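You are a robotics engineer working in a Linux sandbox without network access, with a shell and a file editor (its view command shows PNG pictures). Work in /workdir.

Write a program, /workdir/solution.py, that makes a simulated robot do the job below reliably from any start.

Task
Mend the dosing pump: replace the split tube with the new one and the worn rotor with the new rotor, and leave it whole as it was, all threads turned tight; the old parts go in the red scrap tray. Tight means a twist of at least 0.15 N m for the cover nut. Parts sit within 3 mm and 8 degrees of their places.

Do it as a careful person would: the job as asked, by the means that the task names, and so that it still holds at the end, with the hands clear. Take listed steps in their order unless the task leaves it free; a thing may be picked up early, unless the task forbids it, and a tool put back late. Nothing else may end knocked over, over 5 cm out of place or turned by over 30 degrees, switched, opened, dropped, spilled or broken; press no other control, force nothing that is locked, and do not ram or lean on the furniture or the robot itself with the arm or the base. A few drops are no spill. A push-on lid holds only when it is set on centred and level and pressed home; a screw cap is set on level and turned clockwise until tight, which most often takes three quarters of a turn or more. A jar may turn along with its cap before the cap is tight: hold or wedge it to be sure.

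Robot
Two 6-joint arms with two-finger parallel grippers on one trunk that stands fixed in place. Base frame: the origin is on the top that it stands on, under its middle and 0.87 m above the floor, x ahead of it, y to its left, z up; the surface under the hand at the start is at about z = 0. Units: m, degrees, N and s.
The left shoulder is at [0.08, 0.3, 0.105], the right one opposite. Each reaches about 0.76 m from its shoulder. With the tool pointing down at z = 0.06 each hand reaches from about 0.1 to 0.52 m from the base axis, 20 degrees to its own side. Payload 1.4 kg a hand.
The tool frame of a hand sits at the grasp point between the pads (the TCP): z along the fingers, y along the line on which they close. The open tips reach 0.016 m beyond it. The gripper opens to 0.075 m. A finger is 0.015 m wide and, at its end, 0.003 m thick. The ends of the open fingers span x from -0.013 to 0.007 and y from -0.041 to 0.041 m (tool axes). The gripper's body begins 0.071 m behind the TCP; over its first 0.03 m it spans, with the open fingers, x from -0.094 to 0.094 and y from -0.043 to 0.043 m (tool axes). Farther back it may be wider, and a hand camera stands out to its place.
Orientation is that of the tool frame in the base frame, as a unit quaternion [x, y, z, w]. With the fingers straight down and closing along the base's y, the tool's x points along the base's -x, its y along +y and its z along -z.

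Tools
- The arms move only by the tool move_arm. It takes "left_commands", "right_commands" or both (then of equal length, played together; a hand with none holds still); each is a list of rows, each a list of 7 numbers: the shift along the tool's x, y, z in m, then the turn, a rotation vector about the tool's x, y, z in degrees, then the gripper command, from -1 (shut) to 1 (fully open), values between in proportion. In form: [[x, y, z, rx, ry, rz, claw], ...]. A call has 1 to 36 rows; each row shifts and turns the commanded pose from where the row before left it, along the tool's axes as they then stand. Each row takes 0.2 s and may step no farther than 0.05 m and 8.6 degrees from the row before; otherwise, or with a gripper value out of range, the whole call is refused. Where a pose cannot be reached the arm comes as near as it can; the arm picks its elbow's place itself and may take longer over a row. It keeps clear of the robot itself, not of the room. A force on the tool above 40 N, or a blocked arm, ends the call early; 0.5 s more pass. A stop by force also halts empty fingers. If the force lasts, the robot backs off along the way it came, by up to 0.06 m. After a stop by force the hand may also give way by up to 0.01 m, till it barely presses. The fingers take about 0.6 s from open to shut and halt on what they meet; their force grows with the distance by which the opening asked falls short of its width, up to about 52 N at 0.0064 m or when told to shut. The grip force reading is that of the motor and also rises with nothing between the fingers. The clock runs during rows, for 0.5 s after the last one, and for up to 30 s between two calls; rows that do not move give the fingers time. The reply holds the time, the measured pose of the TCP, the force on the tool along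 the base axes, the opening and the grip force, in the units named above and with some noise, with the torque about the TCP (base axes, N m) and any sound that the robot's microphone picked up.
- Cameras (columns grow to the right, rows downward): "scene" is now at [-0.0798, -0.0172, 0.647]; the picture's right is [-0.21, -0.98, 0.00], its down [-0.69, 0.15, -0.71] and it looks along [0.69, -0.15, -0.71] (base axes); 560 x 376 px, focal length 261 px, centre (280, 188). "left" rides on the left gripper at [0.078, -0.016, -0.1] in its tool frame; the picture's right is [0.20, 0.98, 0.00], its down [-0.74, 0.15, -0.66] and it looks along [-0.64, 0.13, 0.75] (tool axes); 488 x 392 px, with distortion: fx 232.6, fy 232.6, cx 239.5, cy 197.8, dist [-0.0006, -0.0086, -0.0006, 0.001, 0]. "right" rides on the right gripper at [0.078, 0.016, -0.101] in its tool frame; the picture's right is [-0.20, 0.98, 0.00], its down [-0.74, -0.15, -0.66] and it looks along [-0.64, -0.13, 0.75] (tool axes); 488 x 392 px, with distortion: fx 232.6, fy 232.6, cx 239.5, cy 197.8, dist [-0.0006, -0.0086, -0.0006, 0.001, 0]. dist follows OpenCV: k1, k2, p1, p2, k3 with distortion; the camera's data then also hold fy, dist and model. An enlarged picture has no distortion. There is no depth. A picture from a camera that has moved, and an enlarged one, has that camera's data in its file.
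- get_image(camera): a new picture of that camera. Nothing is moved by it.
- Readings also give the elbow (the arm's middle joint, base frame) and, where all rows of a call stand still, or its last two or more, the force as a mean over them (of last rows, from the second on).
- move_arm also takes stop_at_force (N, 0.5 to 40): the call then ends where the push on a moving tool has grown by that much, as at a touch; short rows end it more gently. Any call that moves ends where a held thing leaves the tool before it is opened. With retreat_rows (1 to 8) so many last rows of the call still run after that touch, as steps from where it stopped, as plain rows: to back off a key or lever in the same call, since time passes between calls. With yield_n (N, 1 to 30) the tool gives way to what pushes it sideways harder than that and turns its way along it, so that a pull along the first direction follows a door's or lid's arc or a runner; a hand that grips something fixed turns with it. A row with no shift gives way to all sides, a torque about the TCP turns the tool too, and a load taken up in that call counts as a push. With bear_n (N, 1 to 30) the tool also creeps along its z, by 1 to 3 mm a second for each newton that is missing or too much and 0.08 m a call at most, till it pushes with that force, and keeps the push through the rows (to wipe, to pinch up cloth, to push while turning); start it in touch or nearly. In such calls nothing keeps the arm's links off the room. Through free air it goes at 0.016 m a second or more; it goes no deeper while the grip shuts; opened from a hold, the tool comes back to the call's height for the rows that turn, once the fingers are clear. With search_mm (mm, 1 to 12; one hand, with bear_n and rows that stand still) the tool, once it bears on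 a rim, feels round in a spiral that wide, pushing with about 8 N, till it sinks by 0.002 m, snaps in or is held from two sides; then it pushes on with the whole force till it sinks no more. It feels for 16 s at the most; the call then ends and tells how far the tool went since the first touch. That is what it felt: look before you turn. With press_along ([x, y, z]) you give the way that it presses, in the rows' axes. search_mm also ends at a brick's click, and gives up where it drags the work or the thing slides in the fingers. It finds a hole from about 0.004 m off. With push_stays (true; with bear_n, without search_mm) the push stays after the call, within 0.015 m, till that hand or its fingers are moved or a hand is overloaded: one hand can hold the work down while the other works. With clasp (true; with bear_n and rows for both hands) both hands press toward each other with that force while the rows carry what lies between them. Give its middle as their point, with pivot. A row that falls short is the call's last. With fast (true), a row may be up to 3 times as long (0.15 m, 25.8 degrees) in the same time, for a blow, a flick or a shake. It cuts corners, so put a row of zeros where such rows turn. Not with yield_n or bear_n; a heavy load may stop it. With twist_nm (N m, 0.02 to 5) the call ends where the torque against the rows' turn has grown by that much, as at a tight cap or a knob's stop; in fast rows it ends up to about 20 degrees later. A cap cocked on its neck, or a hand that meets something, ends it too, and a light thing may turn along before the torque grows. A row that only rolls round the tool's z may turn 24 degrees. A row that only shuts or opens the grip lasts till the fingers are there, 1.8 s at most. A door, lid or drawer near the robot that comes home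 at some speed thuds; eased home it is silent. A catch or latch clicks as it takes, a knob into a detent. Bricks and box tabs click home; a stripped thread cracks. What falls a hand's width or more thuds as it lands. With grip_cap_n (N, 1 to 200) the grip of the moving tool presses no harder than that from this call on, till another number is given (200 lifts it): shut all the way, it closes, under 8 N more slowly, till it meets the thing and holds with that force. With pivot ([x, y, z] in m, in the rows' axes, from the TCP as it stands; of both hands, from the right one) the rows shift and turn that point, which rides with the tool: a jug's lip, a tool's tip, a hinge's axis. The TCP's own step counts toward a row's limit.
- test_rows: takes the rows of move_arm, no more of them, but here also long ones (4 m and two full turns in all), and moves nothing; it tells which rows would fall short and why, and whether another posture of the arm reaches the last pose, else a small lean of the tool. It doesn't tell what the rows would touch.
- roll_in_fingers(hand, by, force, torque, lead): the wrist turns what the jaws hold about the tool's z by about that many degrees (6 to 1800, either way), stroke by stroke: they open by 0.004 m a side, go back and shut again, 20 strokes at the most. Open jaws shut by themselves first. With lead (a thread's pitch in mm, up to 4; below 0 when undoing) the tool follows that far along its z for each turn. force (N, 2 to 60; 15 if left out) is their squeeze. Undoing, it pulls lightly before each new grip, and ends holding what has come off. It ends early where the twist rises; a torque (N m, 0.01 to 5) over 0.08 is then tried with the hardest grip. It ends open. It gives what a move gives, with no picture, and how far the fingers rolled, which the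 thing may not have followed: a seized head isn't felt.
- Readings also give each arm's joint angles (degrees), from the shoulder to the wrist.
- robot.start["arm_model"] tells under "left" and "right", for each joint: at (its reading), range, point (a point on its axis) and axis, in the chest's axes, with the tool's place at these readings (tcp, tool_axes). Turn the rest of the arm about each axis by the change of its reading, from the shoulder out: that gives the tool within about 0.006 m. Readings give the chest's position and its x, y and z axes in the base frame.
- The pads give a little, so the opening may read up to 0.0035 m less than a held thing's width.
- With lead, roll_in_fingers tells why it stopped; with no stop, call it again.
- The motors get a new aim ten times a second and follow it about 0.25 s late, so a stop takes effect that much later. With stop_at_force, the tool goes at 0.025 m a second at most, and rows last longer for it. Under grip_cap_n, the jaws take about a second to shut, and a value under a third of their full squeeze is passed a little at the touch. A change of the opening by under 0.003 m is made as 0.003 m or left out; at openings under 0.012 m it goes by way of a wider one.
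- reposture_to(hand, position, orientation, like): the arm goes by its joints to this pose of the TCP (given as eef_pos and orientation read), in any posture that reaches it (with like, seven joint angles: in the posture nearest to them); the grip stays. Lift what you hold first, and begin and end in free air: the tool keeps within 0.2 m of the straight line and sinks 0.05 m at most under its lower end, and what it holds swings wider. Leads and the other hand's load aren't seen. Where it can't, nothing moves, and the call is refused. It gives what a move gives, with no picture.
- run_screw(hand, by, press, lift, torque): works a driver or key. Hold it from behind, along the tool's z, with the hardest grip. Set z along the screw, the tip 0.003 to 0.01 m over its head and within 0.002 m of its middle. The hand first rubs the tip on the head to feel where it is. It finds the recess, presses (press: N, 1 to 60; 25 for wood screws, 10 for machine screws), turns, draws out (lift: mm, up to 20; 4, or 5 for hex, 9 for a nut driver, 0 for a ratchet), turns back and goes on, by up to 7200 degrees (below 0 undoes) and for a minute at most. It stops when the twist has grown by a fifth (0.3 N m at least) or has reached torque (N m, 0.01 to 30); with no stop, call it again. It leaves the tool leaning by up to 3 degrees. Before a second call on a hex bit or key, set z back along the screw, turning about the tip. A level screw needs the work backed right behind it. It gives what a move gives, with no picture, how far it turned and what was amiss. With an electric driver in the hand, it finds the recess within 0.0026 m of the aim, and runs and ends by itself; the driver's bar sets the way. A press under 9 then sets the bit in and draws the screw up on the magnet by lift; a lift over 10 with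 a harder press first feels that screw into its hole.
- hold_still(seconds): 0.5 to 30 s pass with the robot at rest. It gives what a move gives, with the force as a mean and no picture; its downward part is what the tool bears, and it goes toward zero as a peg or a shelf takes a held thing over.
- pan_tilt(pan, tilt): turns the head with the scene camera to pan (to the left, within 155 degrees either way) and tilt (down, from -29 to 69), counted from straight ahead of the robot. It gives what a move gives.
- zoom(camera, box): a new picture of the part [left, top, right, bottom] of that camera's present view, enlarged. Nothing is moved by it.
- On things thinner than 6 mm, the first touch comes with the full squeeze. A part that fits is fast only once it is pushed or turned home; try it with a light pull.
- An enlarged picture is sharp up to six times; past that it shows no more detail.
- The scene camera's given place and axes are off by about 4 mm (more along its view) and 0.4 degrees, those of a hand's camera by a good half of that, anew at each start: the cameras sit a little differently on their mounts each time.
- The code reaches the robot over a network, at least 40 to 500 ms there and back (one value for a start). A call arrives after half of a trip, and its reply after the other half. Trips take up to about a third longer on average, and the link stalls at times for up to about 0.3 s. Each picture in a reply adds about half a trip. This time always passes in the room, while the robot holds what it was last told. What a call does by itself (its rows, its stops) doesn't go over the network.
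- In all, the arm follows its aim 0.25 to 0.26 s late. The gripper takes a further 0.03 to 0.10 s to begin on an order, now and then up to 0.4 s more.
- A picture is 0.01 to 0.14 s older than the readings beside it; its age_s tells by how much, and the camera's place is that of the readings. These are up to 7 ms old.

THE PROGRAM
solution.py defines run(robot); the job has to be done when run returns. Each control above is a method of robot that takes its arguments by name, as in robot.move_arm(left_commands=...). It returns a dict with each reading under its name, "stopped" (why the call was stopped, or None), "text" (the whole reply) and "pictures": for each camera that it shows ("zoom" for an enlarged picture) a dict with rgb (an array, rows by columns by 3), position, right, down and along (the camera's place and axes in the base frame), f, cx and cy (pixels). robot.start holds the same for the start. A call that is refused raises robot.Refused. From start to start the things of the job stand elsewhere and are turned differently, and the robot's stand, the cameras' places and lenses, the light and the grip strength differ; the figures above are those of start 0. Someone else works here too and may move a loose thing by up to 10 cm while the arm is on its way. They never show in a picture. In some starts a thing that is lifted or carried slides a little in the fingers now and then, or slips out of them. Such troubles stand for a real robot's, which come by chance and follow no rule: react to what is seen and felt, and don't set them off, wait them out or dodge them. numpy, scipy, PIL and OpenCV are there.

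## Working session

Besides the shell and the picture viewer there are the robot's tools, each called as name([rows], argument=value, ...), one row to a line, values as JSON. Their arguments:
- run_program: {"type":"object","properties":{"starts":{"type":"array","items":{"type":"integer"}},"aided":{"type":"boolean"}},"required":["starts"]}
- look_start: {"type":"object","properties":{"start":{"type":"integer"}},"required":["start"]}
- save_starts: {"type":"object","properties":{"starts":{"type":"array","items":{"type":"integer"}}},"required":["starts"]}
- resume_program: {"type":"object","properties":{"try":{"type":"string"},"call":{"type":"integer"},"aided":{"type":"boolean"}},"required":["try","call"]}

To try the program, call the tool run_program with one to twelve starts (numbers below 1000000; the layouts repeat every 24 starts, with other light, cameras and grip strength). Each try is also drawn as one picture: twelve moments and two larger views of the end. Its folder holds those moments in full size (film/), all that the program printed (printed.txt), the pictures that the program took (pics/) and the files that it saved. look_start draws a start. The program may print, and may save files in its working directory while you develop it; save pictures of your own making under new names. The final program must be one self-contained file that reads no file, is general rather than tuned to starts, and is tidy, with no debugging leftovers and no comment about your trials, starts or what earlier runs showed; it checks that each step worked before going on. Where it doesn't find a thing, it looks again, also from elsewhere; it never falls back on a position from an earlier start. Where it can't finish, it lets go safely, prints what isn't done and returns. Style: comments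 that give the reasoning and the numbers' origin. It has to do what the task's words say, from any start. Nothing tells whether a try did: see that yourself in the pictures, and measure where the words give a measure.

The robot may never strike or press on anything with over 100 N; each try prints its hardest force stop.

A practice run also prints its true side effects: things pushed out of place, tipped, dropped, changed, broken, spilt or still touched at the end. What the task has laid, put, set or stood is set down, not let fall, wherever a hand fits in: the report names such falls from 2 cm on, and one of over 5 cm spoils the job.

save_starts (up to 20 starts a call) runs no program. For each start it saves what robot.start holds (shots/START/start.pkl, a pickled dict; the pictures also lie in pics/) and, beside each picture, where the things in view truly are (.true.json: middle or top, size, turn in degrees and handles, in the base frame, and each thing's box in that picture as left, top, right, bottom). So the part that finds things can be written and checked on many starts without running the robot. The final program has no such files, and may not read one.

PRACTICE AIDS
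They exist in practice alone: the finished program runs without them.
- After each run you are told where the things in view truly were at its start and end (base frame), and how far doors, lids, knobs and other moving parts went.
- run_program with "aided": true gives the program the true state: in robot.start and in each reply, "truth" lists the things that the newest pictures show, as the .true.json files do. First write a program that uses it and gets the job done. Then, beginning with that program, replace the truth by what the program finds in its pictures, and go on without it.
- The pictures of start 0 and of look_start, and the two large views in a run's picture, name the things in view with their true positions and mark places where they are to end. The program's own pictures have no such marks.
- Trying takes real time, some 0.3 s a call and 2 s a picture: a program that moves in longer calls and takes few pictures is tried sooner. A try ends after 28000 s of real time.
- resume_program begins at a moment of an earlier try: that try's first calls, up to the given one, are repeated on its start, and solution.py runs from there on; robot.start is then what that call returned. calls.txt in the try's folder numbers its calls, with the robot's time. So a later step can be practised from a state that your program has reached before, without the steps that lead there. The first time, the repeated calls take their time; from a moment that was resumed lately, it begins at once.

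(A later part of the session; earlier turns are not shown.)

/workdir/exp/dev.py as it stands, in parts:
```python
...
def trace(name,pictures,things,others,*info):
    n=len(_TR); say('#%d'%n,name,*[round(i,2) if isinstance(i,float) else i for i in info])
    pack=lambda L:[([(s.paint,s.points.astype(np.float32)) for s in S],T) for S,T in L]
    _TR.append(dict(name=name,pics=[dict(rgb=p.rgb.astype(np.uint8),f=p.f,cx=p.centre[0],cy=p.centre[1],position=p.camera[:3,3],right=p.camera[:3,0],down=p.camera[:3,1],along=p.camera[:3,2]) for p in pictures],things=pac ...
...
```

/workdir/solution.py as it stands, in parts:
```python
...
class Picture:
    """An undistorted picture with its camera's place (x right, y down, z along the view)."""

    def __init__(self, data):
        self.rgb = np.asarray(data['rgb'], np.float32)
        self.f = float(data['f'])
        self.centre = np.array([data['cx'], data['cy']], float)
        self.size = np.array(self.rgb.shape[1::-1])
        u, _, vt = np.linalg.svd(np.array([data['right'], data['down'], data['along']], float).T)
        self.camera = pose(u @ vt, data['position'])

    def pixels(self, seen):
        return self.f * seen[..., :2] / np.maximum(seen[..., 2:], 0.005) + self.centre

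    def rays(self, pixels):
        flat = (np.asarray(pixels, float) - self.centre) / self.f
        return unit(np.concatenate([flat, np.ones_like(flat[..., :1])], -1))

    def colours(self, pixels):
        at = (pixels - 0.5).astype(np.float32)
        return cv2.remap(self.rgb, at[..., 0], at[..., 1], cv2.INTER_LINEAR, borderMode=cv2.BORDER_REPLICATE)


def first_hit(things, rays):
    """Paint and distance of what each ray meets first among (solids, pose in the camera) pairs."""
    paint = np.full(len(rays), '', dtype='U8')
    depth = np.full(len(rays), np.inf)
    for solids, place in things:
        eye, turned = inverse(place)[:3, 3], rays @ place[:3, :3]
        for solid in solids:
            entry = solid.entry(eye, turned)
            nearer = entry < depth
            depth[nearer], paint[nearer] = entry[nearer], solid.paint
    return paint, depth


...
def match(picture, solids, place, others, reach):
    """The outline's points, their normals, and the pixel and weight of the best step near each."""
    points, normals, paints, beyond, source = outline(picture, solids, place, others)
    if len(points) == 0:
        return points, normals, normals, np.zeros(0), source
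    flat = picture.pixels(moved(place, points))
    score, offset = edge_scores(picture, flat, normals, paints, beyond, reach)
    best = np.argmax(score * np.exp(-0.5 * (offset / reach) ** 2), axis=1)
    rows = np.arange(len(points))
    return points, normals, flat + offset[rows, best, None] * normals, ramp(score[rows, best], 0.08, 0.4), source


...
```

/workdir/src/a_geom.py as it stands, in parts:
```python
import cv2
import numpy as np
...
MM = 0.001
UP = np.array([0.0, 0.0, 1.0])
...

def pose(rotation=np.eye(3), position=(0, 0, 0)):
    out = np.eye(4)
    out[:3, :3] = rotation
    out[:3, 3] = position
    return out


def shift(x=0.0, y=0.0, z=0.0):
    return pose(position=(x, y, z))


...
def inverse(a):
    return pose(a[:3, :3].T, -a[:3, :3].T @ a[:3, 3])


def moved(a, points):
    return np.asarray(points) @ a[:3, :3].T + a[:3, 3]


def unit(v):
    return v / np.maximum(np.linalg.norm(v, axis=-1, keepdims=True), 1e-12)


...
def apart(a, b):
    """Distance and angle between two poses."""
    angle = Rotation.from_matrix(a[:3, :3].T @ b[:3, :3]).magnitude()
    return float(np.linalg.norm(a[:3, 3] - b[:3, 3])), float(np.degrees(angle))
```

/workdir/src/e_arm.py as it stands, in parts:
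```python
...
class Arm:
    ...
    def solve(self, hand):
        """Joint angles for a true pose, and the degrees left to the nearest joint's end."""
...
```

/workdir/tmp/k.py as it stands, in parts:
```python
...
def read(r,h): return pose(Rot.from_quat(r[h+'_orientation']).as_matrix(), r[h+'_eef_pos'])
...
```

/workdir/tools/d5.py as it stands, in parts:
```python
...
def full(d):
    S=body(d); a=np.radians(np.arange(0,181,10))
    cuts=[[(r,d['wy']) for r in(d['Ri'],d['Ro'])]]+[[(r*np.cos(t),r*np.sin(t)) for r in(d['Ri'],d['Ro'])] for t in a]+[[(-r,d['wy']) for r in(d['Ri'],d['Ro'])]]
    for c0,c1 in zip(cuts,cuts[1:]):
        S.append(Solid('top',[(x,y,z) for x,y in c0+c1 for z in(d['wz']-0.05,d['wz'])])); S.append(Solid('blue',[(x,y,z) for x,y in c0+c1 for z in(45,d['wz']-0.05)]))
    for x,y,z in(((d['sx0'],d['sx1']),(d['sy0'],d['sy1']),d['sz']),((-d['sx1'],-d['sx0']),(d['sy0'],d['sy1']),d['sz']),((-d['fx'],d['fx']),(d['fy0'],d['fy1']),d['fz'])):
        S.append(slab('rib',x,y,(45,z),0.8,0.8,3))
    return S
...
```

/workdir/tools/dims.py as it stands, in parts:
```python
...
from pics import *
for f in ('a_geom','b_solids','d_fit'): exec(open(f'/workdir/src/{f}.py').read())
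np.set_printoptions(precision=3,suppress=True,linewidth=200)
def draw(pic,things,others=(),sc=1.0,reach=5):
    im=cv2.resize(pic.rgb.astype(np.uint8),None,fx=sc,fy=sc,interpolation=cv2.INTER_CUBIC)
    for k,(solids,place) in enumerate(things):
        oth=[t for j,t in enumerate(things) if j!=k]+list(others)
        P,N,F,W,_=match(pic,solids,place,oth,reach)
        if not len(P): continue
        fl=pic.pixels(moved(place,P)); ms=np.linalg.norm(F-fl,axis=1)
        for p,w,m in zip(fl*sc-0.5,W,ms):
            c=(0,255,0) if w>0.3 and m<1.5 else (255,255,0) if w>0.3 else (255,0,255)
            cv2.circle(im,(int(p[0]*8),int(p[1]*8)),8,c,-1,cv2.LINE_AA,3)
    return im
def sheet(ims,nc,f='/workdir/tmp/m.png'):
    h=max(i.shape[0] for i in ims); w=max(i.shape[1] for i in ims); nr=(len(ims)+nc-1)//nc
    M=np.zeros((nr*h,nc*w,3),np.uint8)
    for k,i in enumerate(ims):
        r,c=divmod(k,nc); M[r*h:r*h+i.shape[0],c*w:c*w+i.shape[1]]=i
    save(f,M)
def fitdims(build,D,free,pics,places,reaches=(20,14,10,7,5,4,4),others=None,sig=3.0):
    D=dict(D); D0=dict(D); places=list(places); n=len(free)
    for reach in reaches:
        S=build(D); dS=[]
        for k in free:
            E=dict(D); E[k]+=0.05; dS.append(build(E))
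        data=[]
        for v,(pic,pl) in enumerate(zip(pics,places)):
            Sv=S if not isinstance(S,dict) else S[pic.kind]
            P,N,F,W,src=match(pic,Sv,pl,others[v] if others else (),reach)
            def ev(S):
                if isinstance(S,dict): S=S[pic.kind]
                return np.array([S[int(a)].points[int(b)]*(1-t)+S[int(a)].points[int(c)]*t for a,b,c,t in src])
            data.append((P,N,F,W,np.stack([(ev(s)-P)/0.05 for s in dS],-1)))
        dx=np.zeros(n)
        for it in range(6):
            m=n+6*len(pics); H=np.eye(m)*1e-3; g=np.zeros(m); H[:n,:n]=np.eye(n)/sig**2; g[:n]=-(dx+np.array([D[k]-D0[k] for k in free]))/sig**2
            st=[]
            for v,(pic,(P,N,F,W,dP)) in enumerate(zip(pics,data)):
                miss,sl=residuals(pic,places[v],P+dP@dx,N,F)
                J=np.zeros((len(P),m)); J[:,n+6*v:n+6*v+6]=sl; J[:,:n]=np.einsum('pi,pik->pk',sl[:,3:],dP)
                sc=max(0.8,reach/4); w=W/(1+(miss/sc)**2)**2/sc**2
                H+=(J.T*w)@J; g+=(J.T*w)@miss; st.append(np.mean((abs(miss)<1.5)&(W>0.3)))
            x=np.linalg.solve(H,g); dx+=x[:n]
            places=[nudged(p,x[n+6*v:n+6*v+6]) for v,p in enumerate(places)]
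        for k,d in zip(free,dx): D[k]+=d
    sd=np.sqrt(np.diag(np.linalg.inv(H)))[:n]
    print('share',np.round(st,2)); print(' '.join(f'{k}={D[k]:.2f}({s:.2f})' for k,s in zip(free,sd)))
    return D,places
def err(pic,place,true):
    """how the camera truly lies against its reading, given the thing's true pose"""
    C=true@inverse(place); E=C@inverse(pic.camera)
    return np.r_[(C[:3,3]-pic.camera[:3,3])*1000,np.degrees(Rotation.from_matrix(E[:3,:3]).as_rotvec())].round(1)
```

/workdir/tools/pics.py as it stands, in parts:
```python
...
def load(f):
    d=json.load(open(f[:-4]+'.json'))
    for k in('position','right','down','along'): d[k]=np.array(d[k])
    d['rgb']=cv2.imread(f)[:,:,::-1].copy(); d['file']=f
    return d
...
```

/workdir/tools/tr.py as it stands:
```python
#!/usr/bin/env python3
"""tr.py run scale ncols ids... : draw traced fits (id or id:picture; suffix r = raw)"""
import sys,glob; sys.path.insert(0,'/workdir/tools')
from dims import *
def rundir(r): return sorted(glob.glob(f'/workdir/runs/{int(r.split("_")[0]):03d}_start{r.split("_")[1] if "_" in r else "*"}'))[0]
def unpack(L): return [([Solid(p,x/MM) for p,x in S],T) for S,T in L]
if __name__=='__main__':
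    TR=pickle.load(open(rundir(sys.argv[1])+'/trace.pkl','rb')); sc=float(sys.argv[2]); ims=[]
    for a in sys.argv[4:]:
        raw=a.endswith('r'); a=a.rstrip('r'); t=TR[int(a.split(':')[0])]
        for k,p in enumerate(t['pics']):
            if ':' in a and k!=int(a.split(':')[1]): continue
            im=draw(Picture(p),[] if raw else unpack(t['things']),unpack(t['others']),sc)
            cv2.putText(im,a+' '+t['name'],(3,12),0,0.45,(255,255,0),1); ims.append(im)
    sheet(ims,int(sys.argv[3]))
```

View /workdir/tmp/m.png

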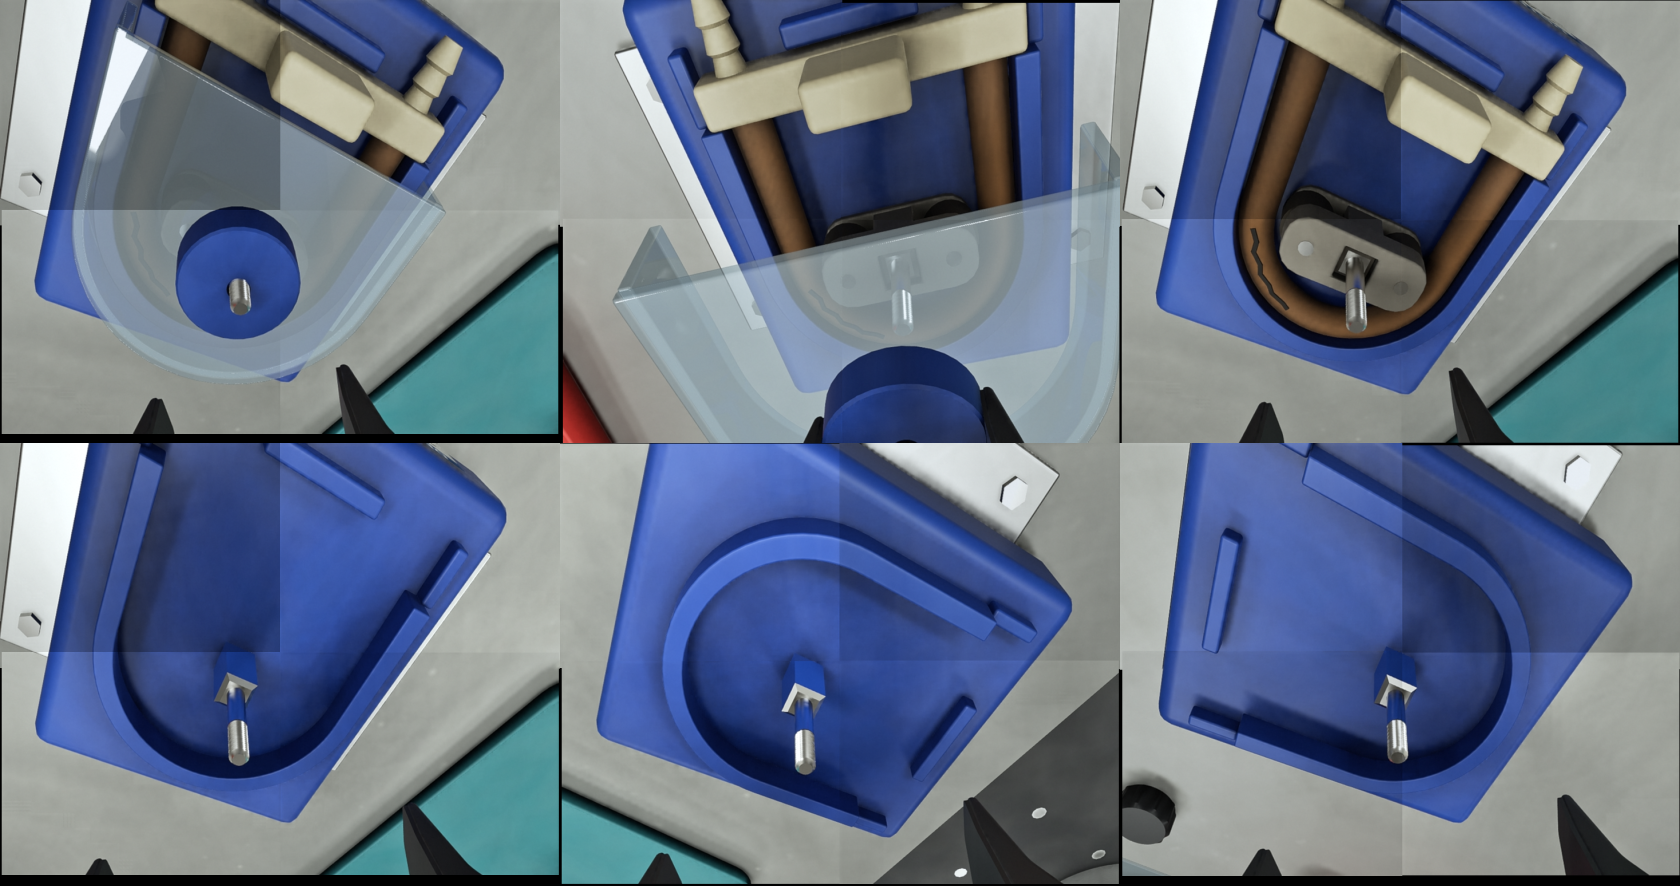

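```bash
cd /workdir && mkdir -p old && cp -r src old/src1 && cat > src/b_solids.py <<'E'


# ----------------------------------------------------------------------------------------------
# Shapes. A thing is a list of convex solids, each of one paint, given in millimetres.
# ----------------------------------------------------------------------------------------------

class Solid:
    def __init__(self, paint, points):
        self.paint = paint
        self.points = np.asarray(points, float) * MM
        planes = ConvexHull(self.points).equations
        self.planes = planes[np.unique(planes.round(6), axis=0, return_index=True)[1]]
        self.centre = self.points.mean(0)
        self.radius = np.linalg.norm(self.points - self.centre, axis=1).max()

    def entry(self, eye, rays):
        """Which unit rays from the eye enter the solid, and how far along."""
        to = self.centre - eye
        near = np.flatnonzero(to @ to - (rays @ to) ** 2 < self.radius ** 2)
        slope = rays[near] @ self.planes[:, :3].T
        at = -(self.planes[:, :3] @ eye + self.planes[:, 3]) / np.where(slope == 0, 1e-12, slope)
        enter = np.where(slope < 0, at, -np.inf).max(1)
        leave = np.where(slope >= 0, at, np.inf).min(1)
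        hit = (enter < leave) & (enter > 0)
        return near[hit], enter[hit]

    def gap(self, points):
        """How far points lie outside the solid, at least; below zero inside it."""
        return (points @ self.planes[:, :3].T + self.planes[:, 3]).max(1)


def block(paint, x, y, z):
    return Solid(paint, list(product(x, y, z)))


def slab(paint, x, y, z, corner, bevel, arc=5):
    """A block with its upright edges rounded by corner and the rest by bevel."""
    points = []
    for quarter, (sx, sy) in enumerate(((1, 1), (0, 1), (0, 0), (1, 0))):
        middle = np.array([x[sx] - (2 * sx - 1) * corner, y[sy] - (2 * sy - 1) * corner])
        for a, b in product(np.radians(90 * quarter + np.linspace(0, 90, arc)), np.radians((0, 30, 60, 90))):
            px, py = middle + (corner - bevel * (1 - np.cos(b))) * np.array([np.cos(a), np.sin(a)])
            points += [(px, py, z[0] + bevel * (1 - np.sin(b))), (px, py, z[1] - bevel * (1 - np.sin(b)))]
    return Solid(paint, np.unique(np.round(points, 6), axis=0))


def disc(paint, x, y, radius, z, bevel=0.0):
    return slab(paint, (x - radius, x + radius), (y - radius, y + radius), z, radius, bevel, arc=9)


def pipe(paint, path, radii):
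    """Round pieces along a level path, with one radius for each of its points."""
    path = np.asarray(path, float)
    across = unit(np.cross(np.gradient(path, axis=0), UP))
    a = np.radians(np.arange(0, 360, 20))[:, None]
    rings = [p + r * (np.cos(a) * side + np.sin(a) * UP) for p, side, r in zip(path, across, radii)]
    return [Solid(paint, np.vstack(pair)) for pair in zip(rings, rings[1:])]


def horseshoe(radius, end, step):
    """A half circle on the side of +y with two straight legs down to y = end."""
    bend = [(radius * np.cos(a), radius * np.sin(a)) for a in np.radians(np.arange(0, 181, step))]
    return [(radius, end), *bend, (-radius, end)]


def placed(solids, at):
    return [Solid(s.paint, moved(at, s.points) / MM) for s in solids]


def corners(solids):
    return np.vstack([s.points for s in solids])
E
cat > src/c_models.py <<'E'


# ----------------------------------------------------------------------------------------------
# The pump and its parts, with sizes measured from close pictures. All of them have their origin
# at the bottom of the pump's axis; x runs along the tube's bar and y from the bar to the bend.
# Paints named in PAINTS are told by their colour, 'hidden' only covers up what lies behind it,
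# and any other paint shows as an edge of whatever colour.
# ----------------------------------------------------------------------------------------------

def housing():
    # The body's lower edge is lost in its own shadow, and a label breaks up its front.
    solids = [slab('blue', (-60, 60), (-76, 64), (8, 46), 6, 6), slab('hidden', (-60, 60), (-76, 64), (4, 14), 6, 0),
              block('hidden', (-41, 41), (-76.3, -75), (10, 36)), block('plate', (-82, 82), (-57.4, 49.2), (0, 4.5))]
    solids += [disc('bolt', x, y, 4.1, (8.2, 8.5)) for x, y in product((-71, 71), (-48, 38))]
    cuts = list(zip(horseshoe(40.6, -45, 10), horseshoe(46.7, -45, 10)))
    for near, far in zip(cuts, cuts[1:]):
        for paint, heights in (('blue', (45, 58.9)), ('crest', (58.9, 59))):
            solids.append(Solid(paint, [(x, y, z) for (x, y), z in product(near + far, heights)]))
    for x, y in (((45, 49), (-63, -46)), ((-49, -45), (-63, -46)), ((-18, 18), (-62, -58.2))):
        solids += [block('blue', x, y, (45, 53.6)), block('crest', x, y, (53.6, 53.7))]
    # The shaft mirrors the body; only its shoulder and the thread on top of it are bright.
    shoulder = [(x * r, y * r, z) for x, y, (r, z) in product((-1, 1), (-1, 1), ((5.45, 65.5), (3.5, 68)))]
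    return solids + [block('blue', (-5.45, 5.45), (-5.45, 5.45), (45, 65.5)), Solid('pale', shoulder),
                     disc('hidden', 0, 0, 3, (68, 89)), disc('pale', 0, 0, 3, (89, 101.5), 1)]


def cassette(hose):
    """The tube on its bar, with a tab to hold it by and two barbs."""
    path = [(x, y, 6) for x, y in [(33.5, -48), *horseshoe(33.5, -6, 15), (-33.5, -48)]]
    solids = [slab('pale', (-44, 44), (-57, -46), (0, 14), 1.5, 1.5),
              slab('pale', (-13, 13), (-57, -46), (10, 36), 2, 2), *pipe(hose, path, [6] * len(path))]
    for x, (ys, radii) in product((-33.5, 33.5), (((-74, -68), (3, 4.6)), ((-68, -62), (3.4, 4.6)),
                                                  ((-62, -54), (3.4, 3.4)))):
        solids += pipe('pale', [(x, y, 7) for y in ys], radii)
    return solids


def rotor(paint, rollers):
    """Two plates on a hub with a square hole, and a roller between them at either end."""
    solids = [slab(paint, (-25, 25), (-10, 10), (14, 24), 8, 0.9), slab(paint, (-25, 25), (-10, 10), (0, 3), 8, 0.9),
              block(paint, (-7.6, 7.6), (-10, 10), (1, 20)), block('hole', (-6, 6), (-6, 6), (23.9, 24.05))]
    for x in (-17, 17):
        solids += [disc('pin', x, 0, 2.5, (23.7, 24.1)), disc(rollers, x, 0, 9, (3, 14))]
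    return solids


def hood():
    """The clear cover with its blue knob; of the skirt only the two ends show as edges."""
    return [Solid('glass', [(x, y, z) for (x, y), z in product(horseshoe(51, -42, 6), (28, 31))]),
            block('glass', (48, 51), (-42, -32), (0, 29)), block('glass', (-51, -48), (-42, -32), (0, 29)),
            disc('blue', 0, 0, 19, (31, 45), 0.5), disc('hole', 0, 0, 3.6, (44.7, 45.05))]


def fingers(width, paint):
    """Both fingers in the tool frame, as two wedges each, and the gripper's body behind them."""
    solids = [block('hidden', (-30, 6), (-90, 90), (-80, -37))]
    for side in (1, -1):
        cuts = [[(x, side * (width / MM / 2 + y), z) for x in xs for y in (0, thick)]
                for xs, thick, z in (((-5.1, 6.7), 2.9, 14.8), ((-26.2, 6.5), 7.7, -12.1), ((-42, 6.8), 24.6, -53.7))]
        solids += [Solid(paint, cuts[0] + cuts[1]), Solid(paint, cuts[1] + cuts[2])]
    return solids


PUMP = housing()
NEW_TUBE, OLD_TUBE = cassette('pale'), cassette('orange')
NEW_ROTOR, OLD_ROTOR = rotor('orange', 'pale'), rotor('worn', 'black')
COVER = hood()
NUT = [disc('black', 0, 0, 14.6, (0, 18), 2.5)]
TRAY = [slab('red', (-80, 80), (-110, 110), (0, 32), 14, 2)]
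DECK = shift(z=0.046)
NUT_SEAT = shift(z=0.091)
E
sed -i 's/^import cv2$/from itertools import product\n\nimport cv2/' src/a_geom.py
cat > src/d_fit.py <<'E'


# ----------------------------------------------------------------------------------------------
# Fitting a thing's outline to a picture.
# ----------------------------------------------------------------------------------------------

# Each paint has a tone, made of the logarithms of red, green and blue, that is higher in it than in
# whatever it may lie on, and the two values between which a colour comes to count as that paint.
# Differences of logarithms are ratios, which hold in shade and under any exposure.
PAINTS = {'blue': (lambda r, g, b: b - g, 0.2, 0.45),
          'orange': (lambda r, g, b: g - b, 0.25, 0.45),
          'red': (lambda r, g, b: r - g, 0.6, 0.9),
          'pale': (lambda r, g, b: np.minimum(r, g), 3.9, 4.5),
          'black': (lambda r, g, b: -np.maximum(np.maximum(r, g), b), -4.7, -4.35)}


def ramp(value, zero, one):
    return np.clip((value - zero) / (one - zero), 0, 1)


def shade(paint, rgb):
    """A paint's tone in these colours, and from 0 to 1 how much they look like it."""
    formula, zero, one = PAINTS[paint]
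    tone = formula(*np.moveaxis(np.log(rgb + 8), -1, 0))
    return tone, ramp(tone, zero, one)


class Picture:
    """An undistorted picture with its camera's place (x right, y down, z along the view)."""

    def __init__(self, data):
        self.rgb = np.asarray(data['rgb'], np.float32)
        self.f = float(data['f'])
        self.centre = np.array([data['cx'], data['cy']], float)
        self.size = np.array(self.rgb.shape[1::-1])
        u, _, vt = np.linalg.svd(np.array([data['right'], data['down'], data['along']], float).T)
        self.camera = pose(u @ vt, data['position'])

    def pixels(self, seen):
        return self.f * seen[..., :2] / np.maximum(seen[..., 2:], 0.005) + self.centre

    def rays(self, pixels):
        flat = (np.asarray(pixels, float) - self.centre) / self.f
        return unit(np.concatenate([flat, np.ones_like(flat[..., :1])], -1))

    def colours(self, pixels):
        at = (pixels - 0.5).astype(np.float32)
        return cv2.remap(self.rgb, at[..., 0], at[..., 1], cv2.INTER_LINEAR, borderMode=cv2.BORDER_REPLICATE)

    def box(self, seen, margin):
        """The part of this picture that shows these points, with a margin in metres round them."""
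        flat = self.pixels(seen)
        pad = self.f * margin / np.median(np.linalg.norm(seen, axis=1))
        low = np.clip(flat.min(0) - pad, 0, self.size - 40)
        high = np.clip(flat.max(0) + pad, low + 40, self.size)
        return [int(v) for v in (*low, *high)]


def first_hit(things, rays):
    """Paint and distance of what each ray meets first among (solids, pose in the camera) pairs."""
    paint = np.full(len(rays), '', dtype='U8')
    depth = np.full(len(rays), np.inf)
    for solids, place in things:
        eye, turned = inverse(place)[:3, 3], rays @ place[:3, :3]
        for solid in solids:
            which, far = solid.entry(eye, turned)
            nearer = far < depth[which]
            depth[which[nearer]], paint[which[nearer]] = far[nearer], solid.paint
    return paint, depth


def outline(picture, solids, place, others=(), spacing=4.0):
    """Points of a thing at which the picture must show a paint end: their normals and that paint."""
    points, normals, paints = [np.zeros((0, 3))], [np.zeros((0, 2))], []
    for solid in solids:
        seen = moved(place, solid.points)
        if solid.paint == 'hidden' or seen[:, 2].min() < 0.01:
            continue
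        flat = picture.pixels(seen)
        ring = cv2.convexHull(flat.astype(np.float32), returnPoints=False)[:, 0]
        ahead = np.roll(ring, -1)
        sides = flat[ahead] - flat[ring]
        length = np.linalg.norm(sides, axis=1)
        ends = np.cumsum(length)
        along = np.arange(spacing / 2, ends[-1], spacing)
        side = np.searchsorted(ends, along)
        share = (1 - (ends[side] - along) / length[side])[:, None]
        points.append(solid.points[ring[side]] * (1 - share) + solid.points[ahead[side]] * share)
        normals.append(unit(sides[side, ::-1] * (1, -1)))
        paints += [solid.paint] * len(side)
    points, normals, paints = np.vstack(points), np.vstack(normals), np.array(paints, dtype='U8')
    flat = picture.pixels(moved(place, points))
    keep = np.all((flat > 4) & (flat < picture.size - 4), axis=1)
    points, normals, paints, flat = points[keep], normals[keep], paints[keep], flat[keep]
    met, depth = first_hit([(solids, place), *others], picture.rays(np.vstack([flat - 1.5 * normals,
                                                                             flat + 1.5 * normals])))
    inside, beyond = met[:len(flat)], met[len(flat):]
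    in_front = depth[len(flat):] > np.linalg.norm(moved(place, points), axis=1) - 2 * MM
    keep = (inside == paints) & (beyond != paints) & (beyond != 'hidden') & in_front
    return points[keep], normals[keep], paints[keep]


def edge_scores(picture, flat, normals, paints, reach):
    """For each whole pixel along each normal: how well a step there fits the paint, and where it is."""
    gap = 3  # blur spreads a step over up to three pixels either way
    steps = np.arange(-reach - gap, reach + gap + 1)
    along = normals[:, None, ::-1] * (1, -1)
    line = flat[:, None] + steps[None, :, None] * normals[:, None]
    rgb = sum(picture.colours(line + k * along) for k in (-1, 0, 1)) / 3
    slope = np.linalg.norm(gaussian_filter1d(rgb, 0.9, axis=1, order=1, mode='nearest'), axis=2)
    fits = np.full((len(flat), 2 * reach + 1), 0.6, np.float32)  # an edge of no known colour counts less
    for paint in set(paints) & set(PAINTS):
        rows = paints == paint
        tone, like = shade(paint, rgb[rows])
        fits[rows] = like[:, :-2 * gap] * ramp(tone[:, :-2 * gap] - tone[:, 2 * gap:], 0.05, 0.3)
    before, here, after = slope[:, gap - 1:-gap - 1], slope[:, gap:-gap], slope[:, gap + 1:-gap + 1]
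    peak = (here >= before) & (here > after)
    fine = 0.5 * (before - after) / np.minimum(before + after - 2 * here, -1e-6)
    return np.where(peak, fits * here / (here + 8), 0), np.clip(fine, -0.5, 0.5) + steps[gap:-gap]


def match(picture, solids, place, others, reach):
    """The outline's points, their normals, and the pixel and weight of the best step near each."""
    points, normals, paints = outline(picture, solids, place, others)
    if len(points) == 0:
        return points, normals, normals, np.zeros(0)
    flat = picture.pixels(moved(place, points))
    score, offset = edge_scores(picture, flat, normals, paints, reach)
    best = np.argmax(score * np.exp(-0.5 * (offset / reach) ** 2), axis=1)
    rows = np.arange(len(points))
    return points, normals, flat + offset[rows, best, None] * normals, ramp(score[rows, best], 0.06, 0.35)


def residuals(picture, place, points, normals, found):
    """Pixels from each point to its edge, and how they change as the thing turns and shifts."""
    seen = moved(place, points)
    miss = np.sum((found - picture.pixels(seen)) * normals, axis=1)
    push = np.c_[normals, -np.sum(normals * seen[:, :2], axis=1) / seen[:, 2]] * picture.f / seen[:, 2:]
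    push = push @ place[:3, :3]
    return miss, np.c_[np.cross(points, push), push]


def vote(picture, solids, place, others, reach, spins=(0,), nearer=(0,)):
    """Slide the outline within reach to where most of it meets fitting edges: that share and pose."""
    points, normals, paints = outline(picture, solids, place, others, spacing=6.0)
    if len(points) < 10:
        return 0.0, place
    seen = moved(place, points)
    flat, middle = picture.pixels(seen), seen.mean(0)
    span = reach * picture.f / middle[2]
    wide = int(1.7 * span) + 1
    score = edge_scores(picture, flat, normals, paints, wide)[0]
    score = gaussian_filter1d(np.minimum(score, 0.5), max(1.0, span / 16), axis=1)
    slides = np.array(list(product(np.linspace(-span, span, 25), repeat=2)))
    across = slides @ normals.T + wide + 0.5
    best = (0.0, place)
    for spin, closer in product(spins, nearer):
        about = pose(Rotation.from_rotvec(np.radians(spin) * unit(middle)).as_matrix(), closer * unit(middle))
        start = np.sum((picture.pixels(moved(about, seen)) - flat) * normals, axis=1)
        votes = score[np.arange(len(flat)), np.clip((start + across).astype(int), 0, 2 * wide)].mean(1)
        if votes.max() > best[0]:
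            best = (votes.max(), shift(*slides[votes.argmax()] * middle[2] / picture.f) @ about @ place)
    return best


def snap(picture, solids, place, guess, others, reach, prior):
    """Pull the outline onto the edges within a reach that shrinks to four pixels."""
    span, share, settled = reach * picture.f / np.linalg.norm(place[:3, 3]), 0.0, 0
    while settled < 2:
        span = max(4.0, span)
        points, normals, found, weight = match(picture, solids, place, others, int(span))
        if weight.sum() < 8:
            return guess, 0.0
        for _ in range(5):
            back = inverse(place) @ guess
            miss, slopes = residuals(picture, place, points, normals, found)
            scale = span / 4
            trust = slopes.T * (weight / (1 + (miss / scale) ** 2) ** 2 / (2 * scale) ** 2)
            pull = trust @ miss + prior @ np.r_[Rotation.from_matrix(back[:3, :3]).as_rotvec(), back[:3, 3]]
            step = np.linalg.solve(prior + trust @ slopes, pull)
            place = place @ pose(Rotation.from_rotvec(step[:3]).as_matrix(), step[3:])
        share = float(np.mean((np.abs(miss) < 1.5) * ramp(weight, 0, 0.5)))
        settled += span == 4
        span *= 0.65
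    return place, share


def fit(picture, solids, guess, others=(), reach=0.012, spread=(6, 6, 6, 15, 15, 15)):
    """Refine a pose in the camera that took this picture, looking for edges within reach.

    spread tells how far the guess may be off (degrees about, and mm along, the thing's axes).
    Returns the pose and the share of its outline that lies on edges.
    """
    prior = np.diag(1 / np.r_[np.radians(spread[:3]), np.array(spread[3:]) * MM] ** 2)
    place = guess
    while reach > 4 * MM:
        steps = np.linspace(-1, 1, 5)
        place = vote(picture, solids, place, others, reach, steps * min(6, 300 * reach), steps[::2] * reach / 2)[1]
        reach *= 0.4
    best = snap(picture, solids, place, guess, others, 4 * MM, prior)
    # Edges run side by side a few millimetres apart, so start afresh while that still gains.
    for _ in range(3):
        again = snap(picture, solids, best[0], guess, others, 5 * MM, prior)
        gain = again[1] - best[1]
        best = max(best, again, key=lambda result: result[1])
        if gain < 0.02:
            break
    return best
E
python3 - <<'E'
import re
s=open('/workdir/tools/dims.py').read()
s=s.replace("P,N,F,W,_=match(pic,solids,place,oth,reach)","P,N,F,W=match(pic,solids,place,oth,reach)")
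s=s[:s.index('def fitdims')]+s[s.index('def err('):]
s=s.replace("for f in ('a_geom','b_solids','d_fit')","for f in ('a_geom','b_solids','c_models','d_fit')")
open('/workdir/old/dims1.py','w').write(open('/workdir/tools/dims.py').read())
open('/workdir/tools/dims.py','w').write(s)
E
grep -n "look" runs/010_start8/out.txt | cut -c1-90 | head -40
cat > tools/refit.py <<'E'
from tr import *
import time
rng=np.random.default_rng(0)
inner=PUMP+placed(OLD_TUBE,DECK)+placed(OLD_ROTOR,DECK); covered=inner+placed(COVER,DECK); whole=covered+placed(NUT,NUT_SEAT)
ims=[]
for run in('10_8','10_6'):
  TR=pickle.load(open(rundir(run)+'/trace.pkl','rb'))
  for k,S in ((1,whole),(2,whole),(3,whole),(6,covered),(7,covered),(13,inner),(14,inner),(15,inner),(28,PUMP),(29,PUMP),(30,PUMP),(31,PUMP)):
    t=TR[k]; p=Picture(t['pics'][0]); (_,T),=unpack(t['things']); O=unpack(t['others']); res=[]; t0=time.time()
    for i in range(8):
        g=pose(Rotation.from_rotvec(np.radians(rng.normal(0,2,3))).as_matrix(),rng.normal(0,0.006,3))@T
        res.append(fit(p,S,g,O,0.025))
    b=max(res,key=lambda r:r[1])
    print(k,round(b[1],2),[round(apart(q@DECK,b[0]@DECK)[0]*1000,1) for q,s in res],round(min(s for q,s in res),2),round((time.time()-t0)/8,2))
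    if run=='10_8': ims.append(draw(p,[(S,b[0])],O,0.85))
sheet(ims,4)
E
cd tools && python3 refit.py
```

```text
2:[3|3] #1 look 0.64 at [ -6.9  -4.1 152.4] z [-8.2 10.6] F [ 1.2  0.5 -0.4]
3:[8|7] #2 look 0.8 at [ -1.7   0.9 128.1] z [7.6 7.7] F [-2.4 -0.5 -0.8]
4:[12|10] #3 look 0.68 at [  0.9   1.7 109.1] z [7.8 6. ] F [ 1.3  2.3 -0.2]
20:[97|110] #4 look 0.66 at [  1.3  -3.2 121.9] z [-4.7 -7.7] F [ 1.  -0.8  0.7]
22:[98|112] #5 look 0.67 at [  1.9  -4.3 140.6] z [-4.7 -7.7] F [ 0.2 -0.2 -0.5]
24:[115|130] #6 look 0.82 at [ -2.5   2.3 149.8] z [-6.7  7.1] F [1.4 1.9 0.8]
25:[122|137] #7 look 0.86 at [ -0.5   0.4 116.4] z [-0.6 10. ] F [ 0.3  0.7 -0.1]
26:[125|140] #8 look 0.8 at [ 0.3  0.6 94.3] z [-0.1  9.9] F [ 0.8 -0.1  0.4]
29:[129|144] #9 look 0.59 at [ 0.5 -0.2 97.4] z [0.1 9.6] F [-1.  -0.5 -1.5]
31:[130|146] #10 look 0.59 at [  0.2  -0.2 106.6] z [0.2 9.6] F [-1.3 -0.8 -1.3]
33:[132|149] #11 look 0.6 at [  0.7  -0.7 127.4] z [0.2 9.4] F [-0.3  0.2 -1.2]
35:[134|151] #12 look 0.61 at [  0.6  -0.9 152.3] z [0.1 9.7] F [-0.4 -1.2 -1.4]
37:[152|171] #13 look 0.88 at [ -0.4  -2.8 149.9] z [-5.   7.9] F [-1.1 -1.9 -1.3]
38:[158|177] #14 look 0.7 at [  0.7  -0.6 130.5] z [0.2 0. ] F [-0.5 -0.6 -1. ]
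39:[161|182] #15 look 0.59 at [-0.5  0.1 91.8] z [0.3 0.1] F [-0.3  0.5  0. ]
40:[164|185] #16 look 0.52 at [-0.3  0.5 70.6] z [0.2 0.1] F [0.4 0.  0.3]
43:[168|188] #17 look 0.57 at [ 0.1 -0.3 74.3] z [ 0.1 -0.3] F [ 0.8  0.2 -1. ]
45:[169|190] #18 look 0.61 at [ 0.1 -0.4 83.9] z [-0.  -0.2] F [ 0.4  0.8 -1. ]
47:[171|193] #19 look 0.61 at [  0.7  -1.4 106.4] z [ 0.1 -0.3] F [-1.6 -2.  -1.1]
49:[174|196] #20 look 0.69 at [  1.2  -1.8 137.2] z [-0.2 -0.3] F [-0.2 -0.4 -1.3]
51:[190|210] #21 look 0.88 at [  2.7 -47.5 139.3] z [-0.  -0.1] F [-1.4 -1.5 -0.1]
52:[192|212] #22 look 0.87 at [ -0.  -50.9  99.8] z [ 0.1 -0.3] F [1.2 0.5 0.2]
53:[194|213] #23 look 0.84 at [ -0.3 -51.8  79.8] z [-0.  -0.1] F [ 0.4 -1.   0.7]
56:[197|217] #24 look 0.97 at [ -0.4 -51.   83.4] z [ 0.2 -0.5] F [-1.1 -0.2 -1.2]
58:[199|219] #25 look 0.94 at [ -0.3 -51.1  91.9] z [ 0.4 -0.5] F [-1.8 -1.6 -1.5]
60:[200|221] #26 look 0.84 at [ -0.8 -51.1 112.5] z [ 0.2 -0.1] F [ 0.6  0.8 -0.6]
62:[203|224] #27 look 0.72 at [ -0.7 -50.7 144.6] z [-0.  -0.1] F [-1.   0.1 -0.4]
65:[221|243] #28 look 0.95 at [ -2.   -2.3 153.7] z [-7.1  9.2] F [-1.6 -1.4 -2.1]
66:[226|248] #29 look 0.83 at [  2.8  -0.7 149.9] z [-8.  -5.8] F [ 0.6  0.6 -0.2]
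67:[234|256] #30 look 0.88 at [ -0.4   3.6 149.4] z [7.6 6. ] F [-2.  -1.8 -1.8]
68:[239|263] #31 look 0.68 at [ 41.9 -60.5 120.6] z [-6.4  7.6] F [ 0.6  1.2 -0.4]
1 0.86 [0.0, 2.4, 4.0, 8.3, 2.4, 4.6, 0.0, 2.4] 0.53 0.74
2 0.82 [1.7, 0.0, 0.0, 1.7, 1.7, 0.0, 0.0, 0.0] 0.73 0.88
3 0.79 [0.1, 0.0, 0.1, 0.1, 0.1, 0.1, 0.0, 0.1] 0.78 0.96
6 0.79 [2.3, 0.1, 2.4, 0.1, 4.9, 0.1, 0.0, 0.1] 0.61 0.67
7 0.85 [0.0, 0.0, 0.0, 1.5, 0.0, 0.0, 7.9, 0.0] 0.47 0.79
13 0.82 [0.0, 0.0, 0.0, 0.0, 0.0, 0.0, 0.0, 0.0] 0.82 0.77
14 0.81 [0.0, 0.0, 0.0, 0.0, 0.0, 0.0, 0.0, 0.0] 0.81 0.71
15 0.77 [0.0, 0.0, 0.0, 0.0, 0.0, 0.0, 0.0, 0.0] 0.76 0.77
28 0.91 [0.1, 0.1, 0.0, 5.5, 0.1, 5.7, 7.0, 0.1] 0.37 0.33
29 0.95 [0.0, 0.0, 0.0, 0.0, 0.0, 0.0, 0.0, 0.0] 0.95 0.37
30 0.92 [0.2, 0.2, 0.2, 0.2, 0.2, 0.2, 0.0, 0.2] 0.86 0.39
31 0.84 [2.2, 0.0, 0.0, 0.0, 0.0, 0.0, 0.0, 0.0] 0.58 0.3
1 0.9 [0.0, 0.0, 0.0, 0.0, 0.0, 0.0, 0.0, 7.9] 0.51 0.77
2 0.88 [7.9, 0.0, 0.1, 0.1, 0.1, 0.1, 0.1, 0.1] 0.52 1.0
3 0.85 [0.0, 0.0, 0.0, 0.0, 0.0, 0.1, 0.0, 0.1] 0.84 0.97
6 0.82 [0.0, 0.0, 0.0, 0.0, 0.0, 0.0, 17.1, 0.0] 0.4 0.74
7 0.84 [0.2, 0.2, 0.1, 0.2, 0.2, 0.2, 0.2, 0.0] 0.81 0.86
13 0.85 [0.0, 0.0, 0.0, 0.0, 0.0, 0.0, 0.0, 0.0] 0.85 0.7
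14 0.87 [0.0, 0.0, 0.0, 0.0, 0.0, 0.0, 0.0, 0.0] 0.87 0.73
15 0.81 [0.0, 0.0, 0.0, 0.0, 0.0, 0.0, 0.0, 0.0] 0.81 0.71
28 0.91 [0.0, 0.2, 4.4, 5.4, 0.2, 0.2, 0.2, 0.2] 0.45 0.35
29 0.95 [0.0, 0.0, 0.0, 0.0, 0.0, 0.0, 0.0, 0.0] 0.95 0.35
30 0.94 [0.2, 0.2, 0.2, 0.2, 0.2, 0.1, 0.0, 0.1] 0.88 0.38
31 0.81 [0.2, 2.3, 0.4, 0.0, 0.4, 0.4, 0.4, 0.4] 0.7 0.29
```

View /workdir/tmp/m.png

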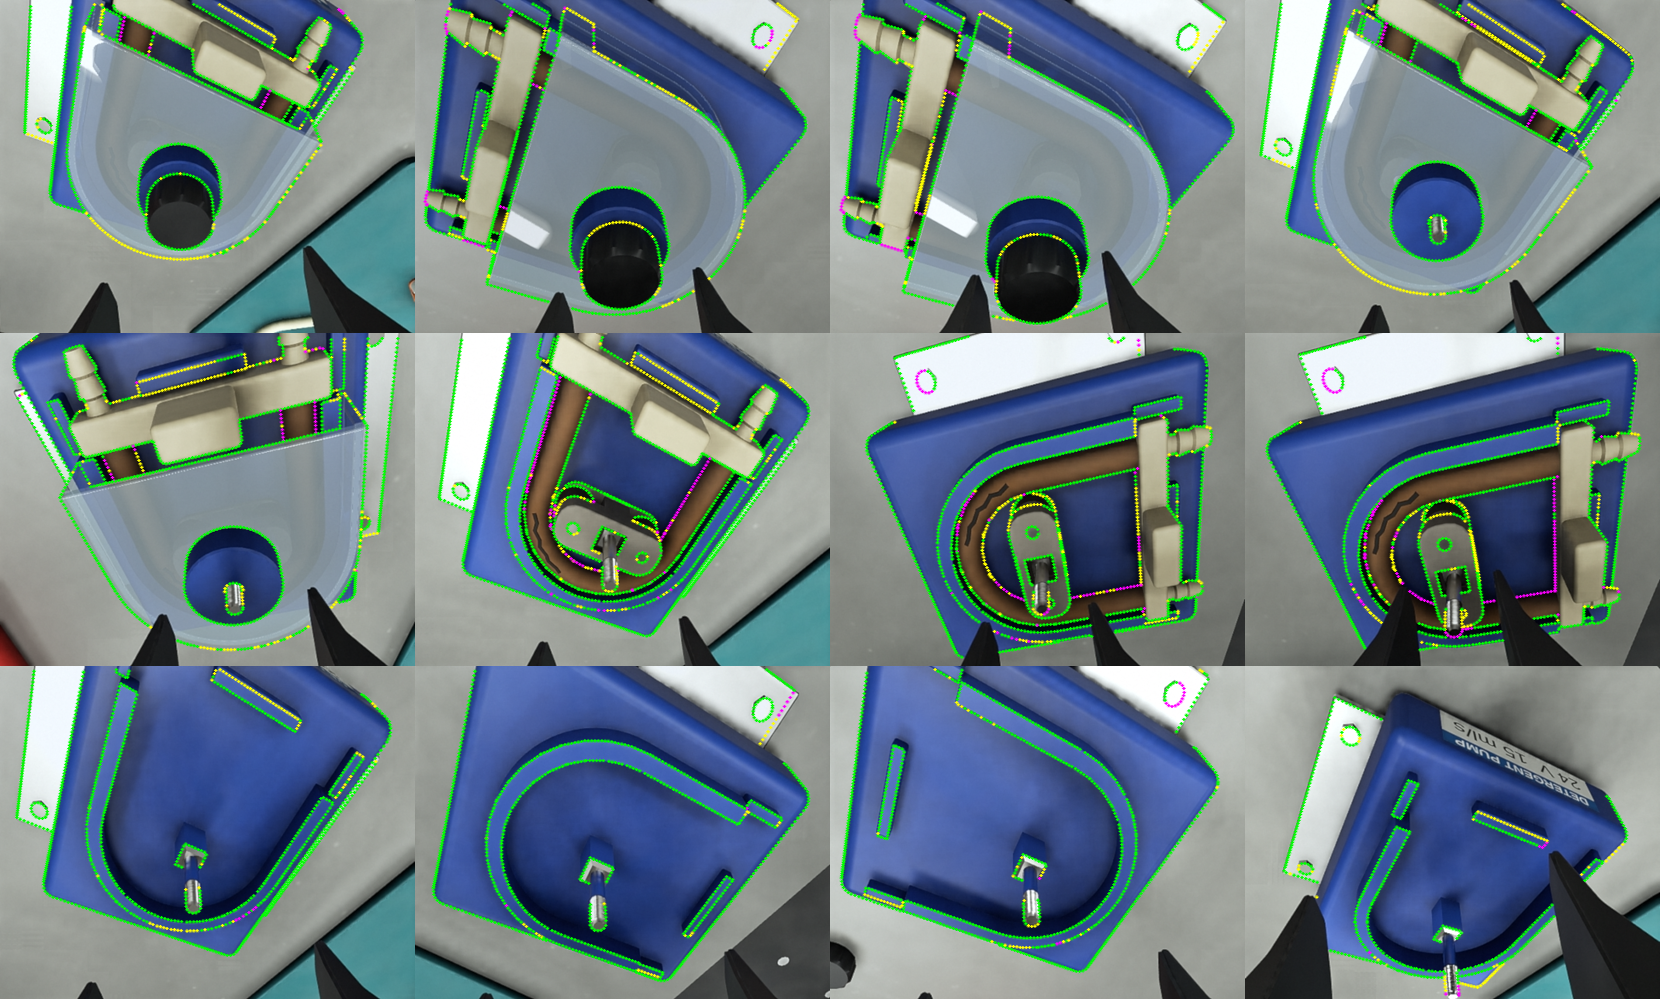

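```bash
cd /workdir && python3 - <<'E'
s=open('src/d_fit.py').read()
s=s[:s.index("def fit(picture")]+'''def fit(picture, solids, guess, others=(), reach=0.012, spread=(6, 6, 6, 15, 15, 15)):
    """Refine a pose in the camera that took this picture, looking for edges within reach.

    spread tells how far the guess may be off (degrees about, and mm along, the thing's axes).
    Returns the pose and the share of its outline that lies on edges.
    """
    prior = np.diag(1 / np.r_[np.radians(spread[:3]), np.array(spread[3:]) * MM] ** 2)
    starts = [guess]
    while reach > 4 * MM:
        steps = np.linspace(-1, 1, 5)
        starts.append(vote(picture, solids, starts[-1], others, reach, steps * min(6, 300 * reach), steps * reach / 2)[1])
        reach *= 0.4
    # Plain edges run side by side a few millimetres apart and can catch the wrong line, while those
    # of a known colour can't. So try with and without them, and start afresh while that still gains.
    best = snap(picture, solids, starts[-1], guess, others, 3 * MM, prior)
    for wide in (10 * MM, 6 * MM, 8 * MM):
        rough = snap(picture, solids, best[0], guess, others, wide, prior, plain=False)[0]
        again = snap(picture, solids, rough, guess, others, 3 * MM, prior)
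        gain = again[1] - best[1]
        best = max(best, again, key=lambda result: result[1])
        if gain < 0.02 and best[1] > 0.7:
            break
    return best
'''
s=s.replace("def snap(picture, solids, place, guess, others, reach, prior):","def snap(picture, solids, place, guess, others, reach, prior, plain=True):")
s=s.replace("match(picture, solids, place, others, int(span))","match(picture, solids, place, others, int(span), plain)")
s=s.replace("def match(picture, solids, place, others, reach):","def match(picture, solids, place, others, reach, plain=True):")
s=s.replace("""    rows = np.arange(len(points))
    return points, normals, flat + offset[rows, best, None] * normals, ramp(score[rows, best], 0.06, 0.35)""","""    rows = np.arange(len(points))
    weight = ramp(score[rows, best], 0.06, 0.35) * (plain | np.isin(paints, list(PAINTS)))
    return points, normals, flat + offset[rows, best, None] * normals, weight""")
s=s.replace("""        if weight.sum() < 8:
            return guess, 0.0""","""        if weight.sum() < 8:
            return place, 0.0""")
open('src/d_fit.py','w').write(s)
E
cd tools && python3 refit.py
```

```text
1 0.87 [0.0, 0.0, 0.0, 0.0, 0.0, 0.0, 0.0, 0.0] 0.86 1.05
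2 0.85 [0.1, 0.1, 0.1, 0.1, 0.1, 0.1, 0.2, 0.0] 0.79 1.17
3 0.79 [0.0, 0.0, 0.2, 0.2, 0.2, 0.2, 0.2, 0.2] 0.76 1.32
6 0.78 [0.1, 0.1, 0.0, 0.1, 0.1, 0.0, 0.1, 0.1] 0.77 1.0
7 0.85 [0.0, 0.0, 0.0, 0.0, 0.0, 0.0, 0.0, 0.0] 0.85 1.14
13 0.82 [0.1, 0.1, 0.1, 0.1, 0.1, 0.1, 0.1, 0.0] 0.82 1.11
14 0.81 [0.0, 0.0, 0.0, 0.0, 0.0, 0.0, 0.0, 0.0] 0.81 0.81
15 0.77 [0.0, 0.0, 0.0, 0.0, 0.0, 0.0, 0.0, 0.0] 0.76 1.14
28 0.91 [0.0, 0.1, 0.1, 0.1, 0.1, 0.1, 0.1, 0.1] 0.91 0.47
29 0.95 [0.0, 0.0, 0.0, 0.0, 0.0, 0.0, 0.0, 0.0] 0.95 0.39
30 0.91 [0.0, 0.0, 0.1, 0.0, 0.0, 0.0, 0.2, 0.1] 0.87 0.41
31 0.85 [0.0, 0.0, 0.0, 0.0, 0.0, 0.0, 0.0, 0.0] 0.84 0.34
1 0.9 [0.0, 0.0, 0.0, 0.0, 0.0, 0.0, 0.0, 0.0] 0.89 0.81
2 0.88 [0.0, 0.0, 0.0, 0.0, 0.0, 0.0, 0.0, 0.0] 0.86 1.17
3 0.85 [0.1, 0.0, 0.1, 0.1, 0.1, 0.1, 0.1, 0.1] 0.82 1.13
6 0.82 [0.1, 0.1, 0.0, 0.1, 0.1, 0.1, 0.1, 0.1] 0.81 1.03
7 0.87 [0.0, 0.1, 0.1, 0.1, 0.0, 0.0, 0.1, 0.1] 0.82 1.01
13 0.85 [0.0, 0.0, 0.0, 0.0, 0.0, 0.0, 0.0, 0.0] 0.85 0.96
14 0.87 [0.0, 0.0, 0.0, 0.0, 0.0, 0.0, 0.0, 0.0] 0.87 0.9
15 0.81 [0.0, 0.0, 0.0, 0.0, 0.0, 0.0, 0.0, 0.0] 0.81 0.96
28 0.91 [0.1, 0.1, 0.1, 0.1, 0.1, 0.1, 0.1, 0.0] 0.9 0.5
29 0.95 [0.0, 0.0, 0.0, 0.0, 0.0, 0.0, 0.0, 0.1] 0.95 0.48
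30 0.93 [0.1, 0.1, 0.1, 0.1, 0.1, 0.1, 0.1, 0.0] 0.88 0.52
31 0.82 [0.0, 0.0, 0.0, 0.0, 0.0, 0.0, 0.1, 0.0] 0.81 0.48
```

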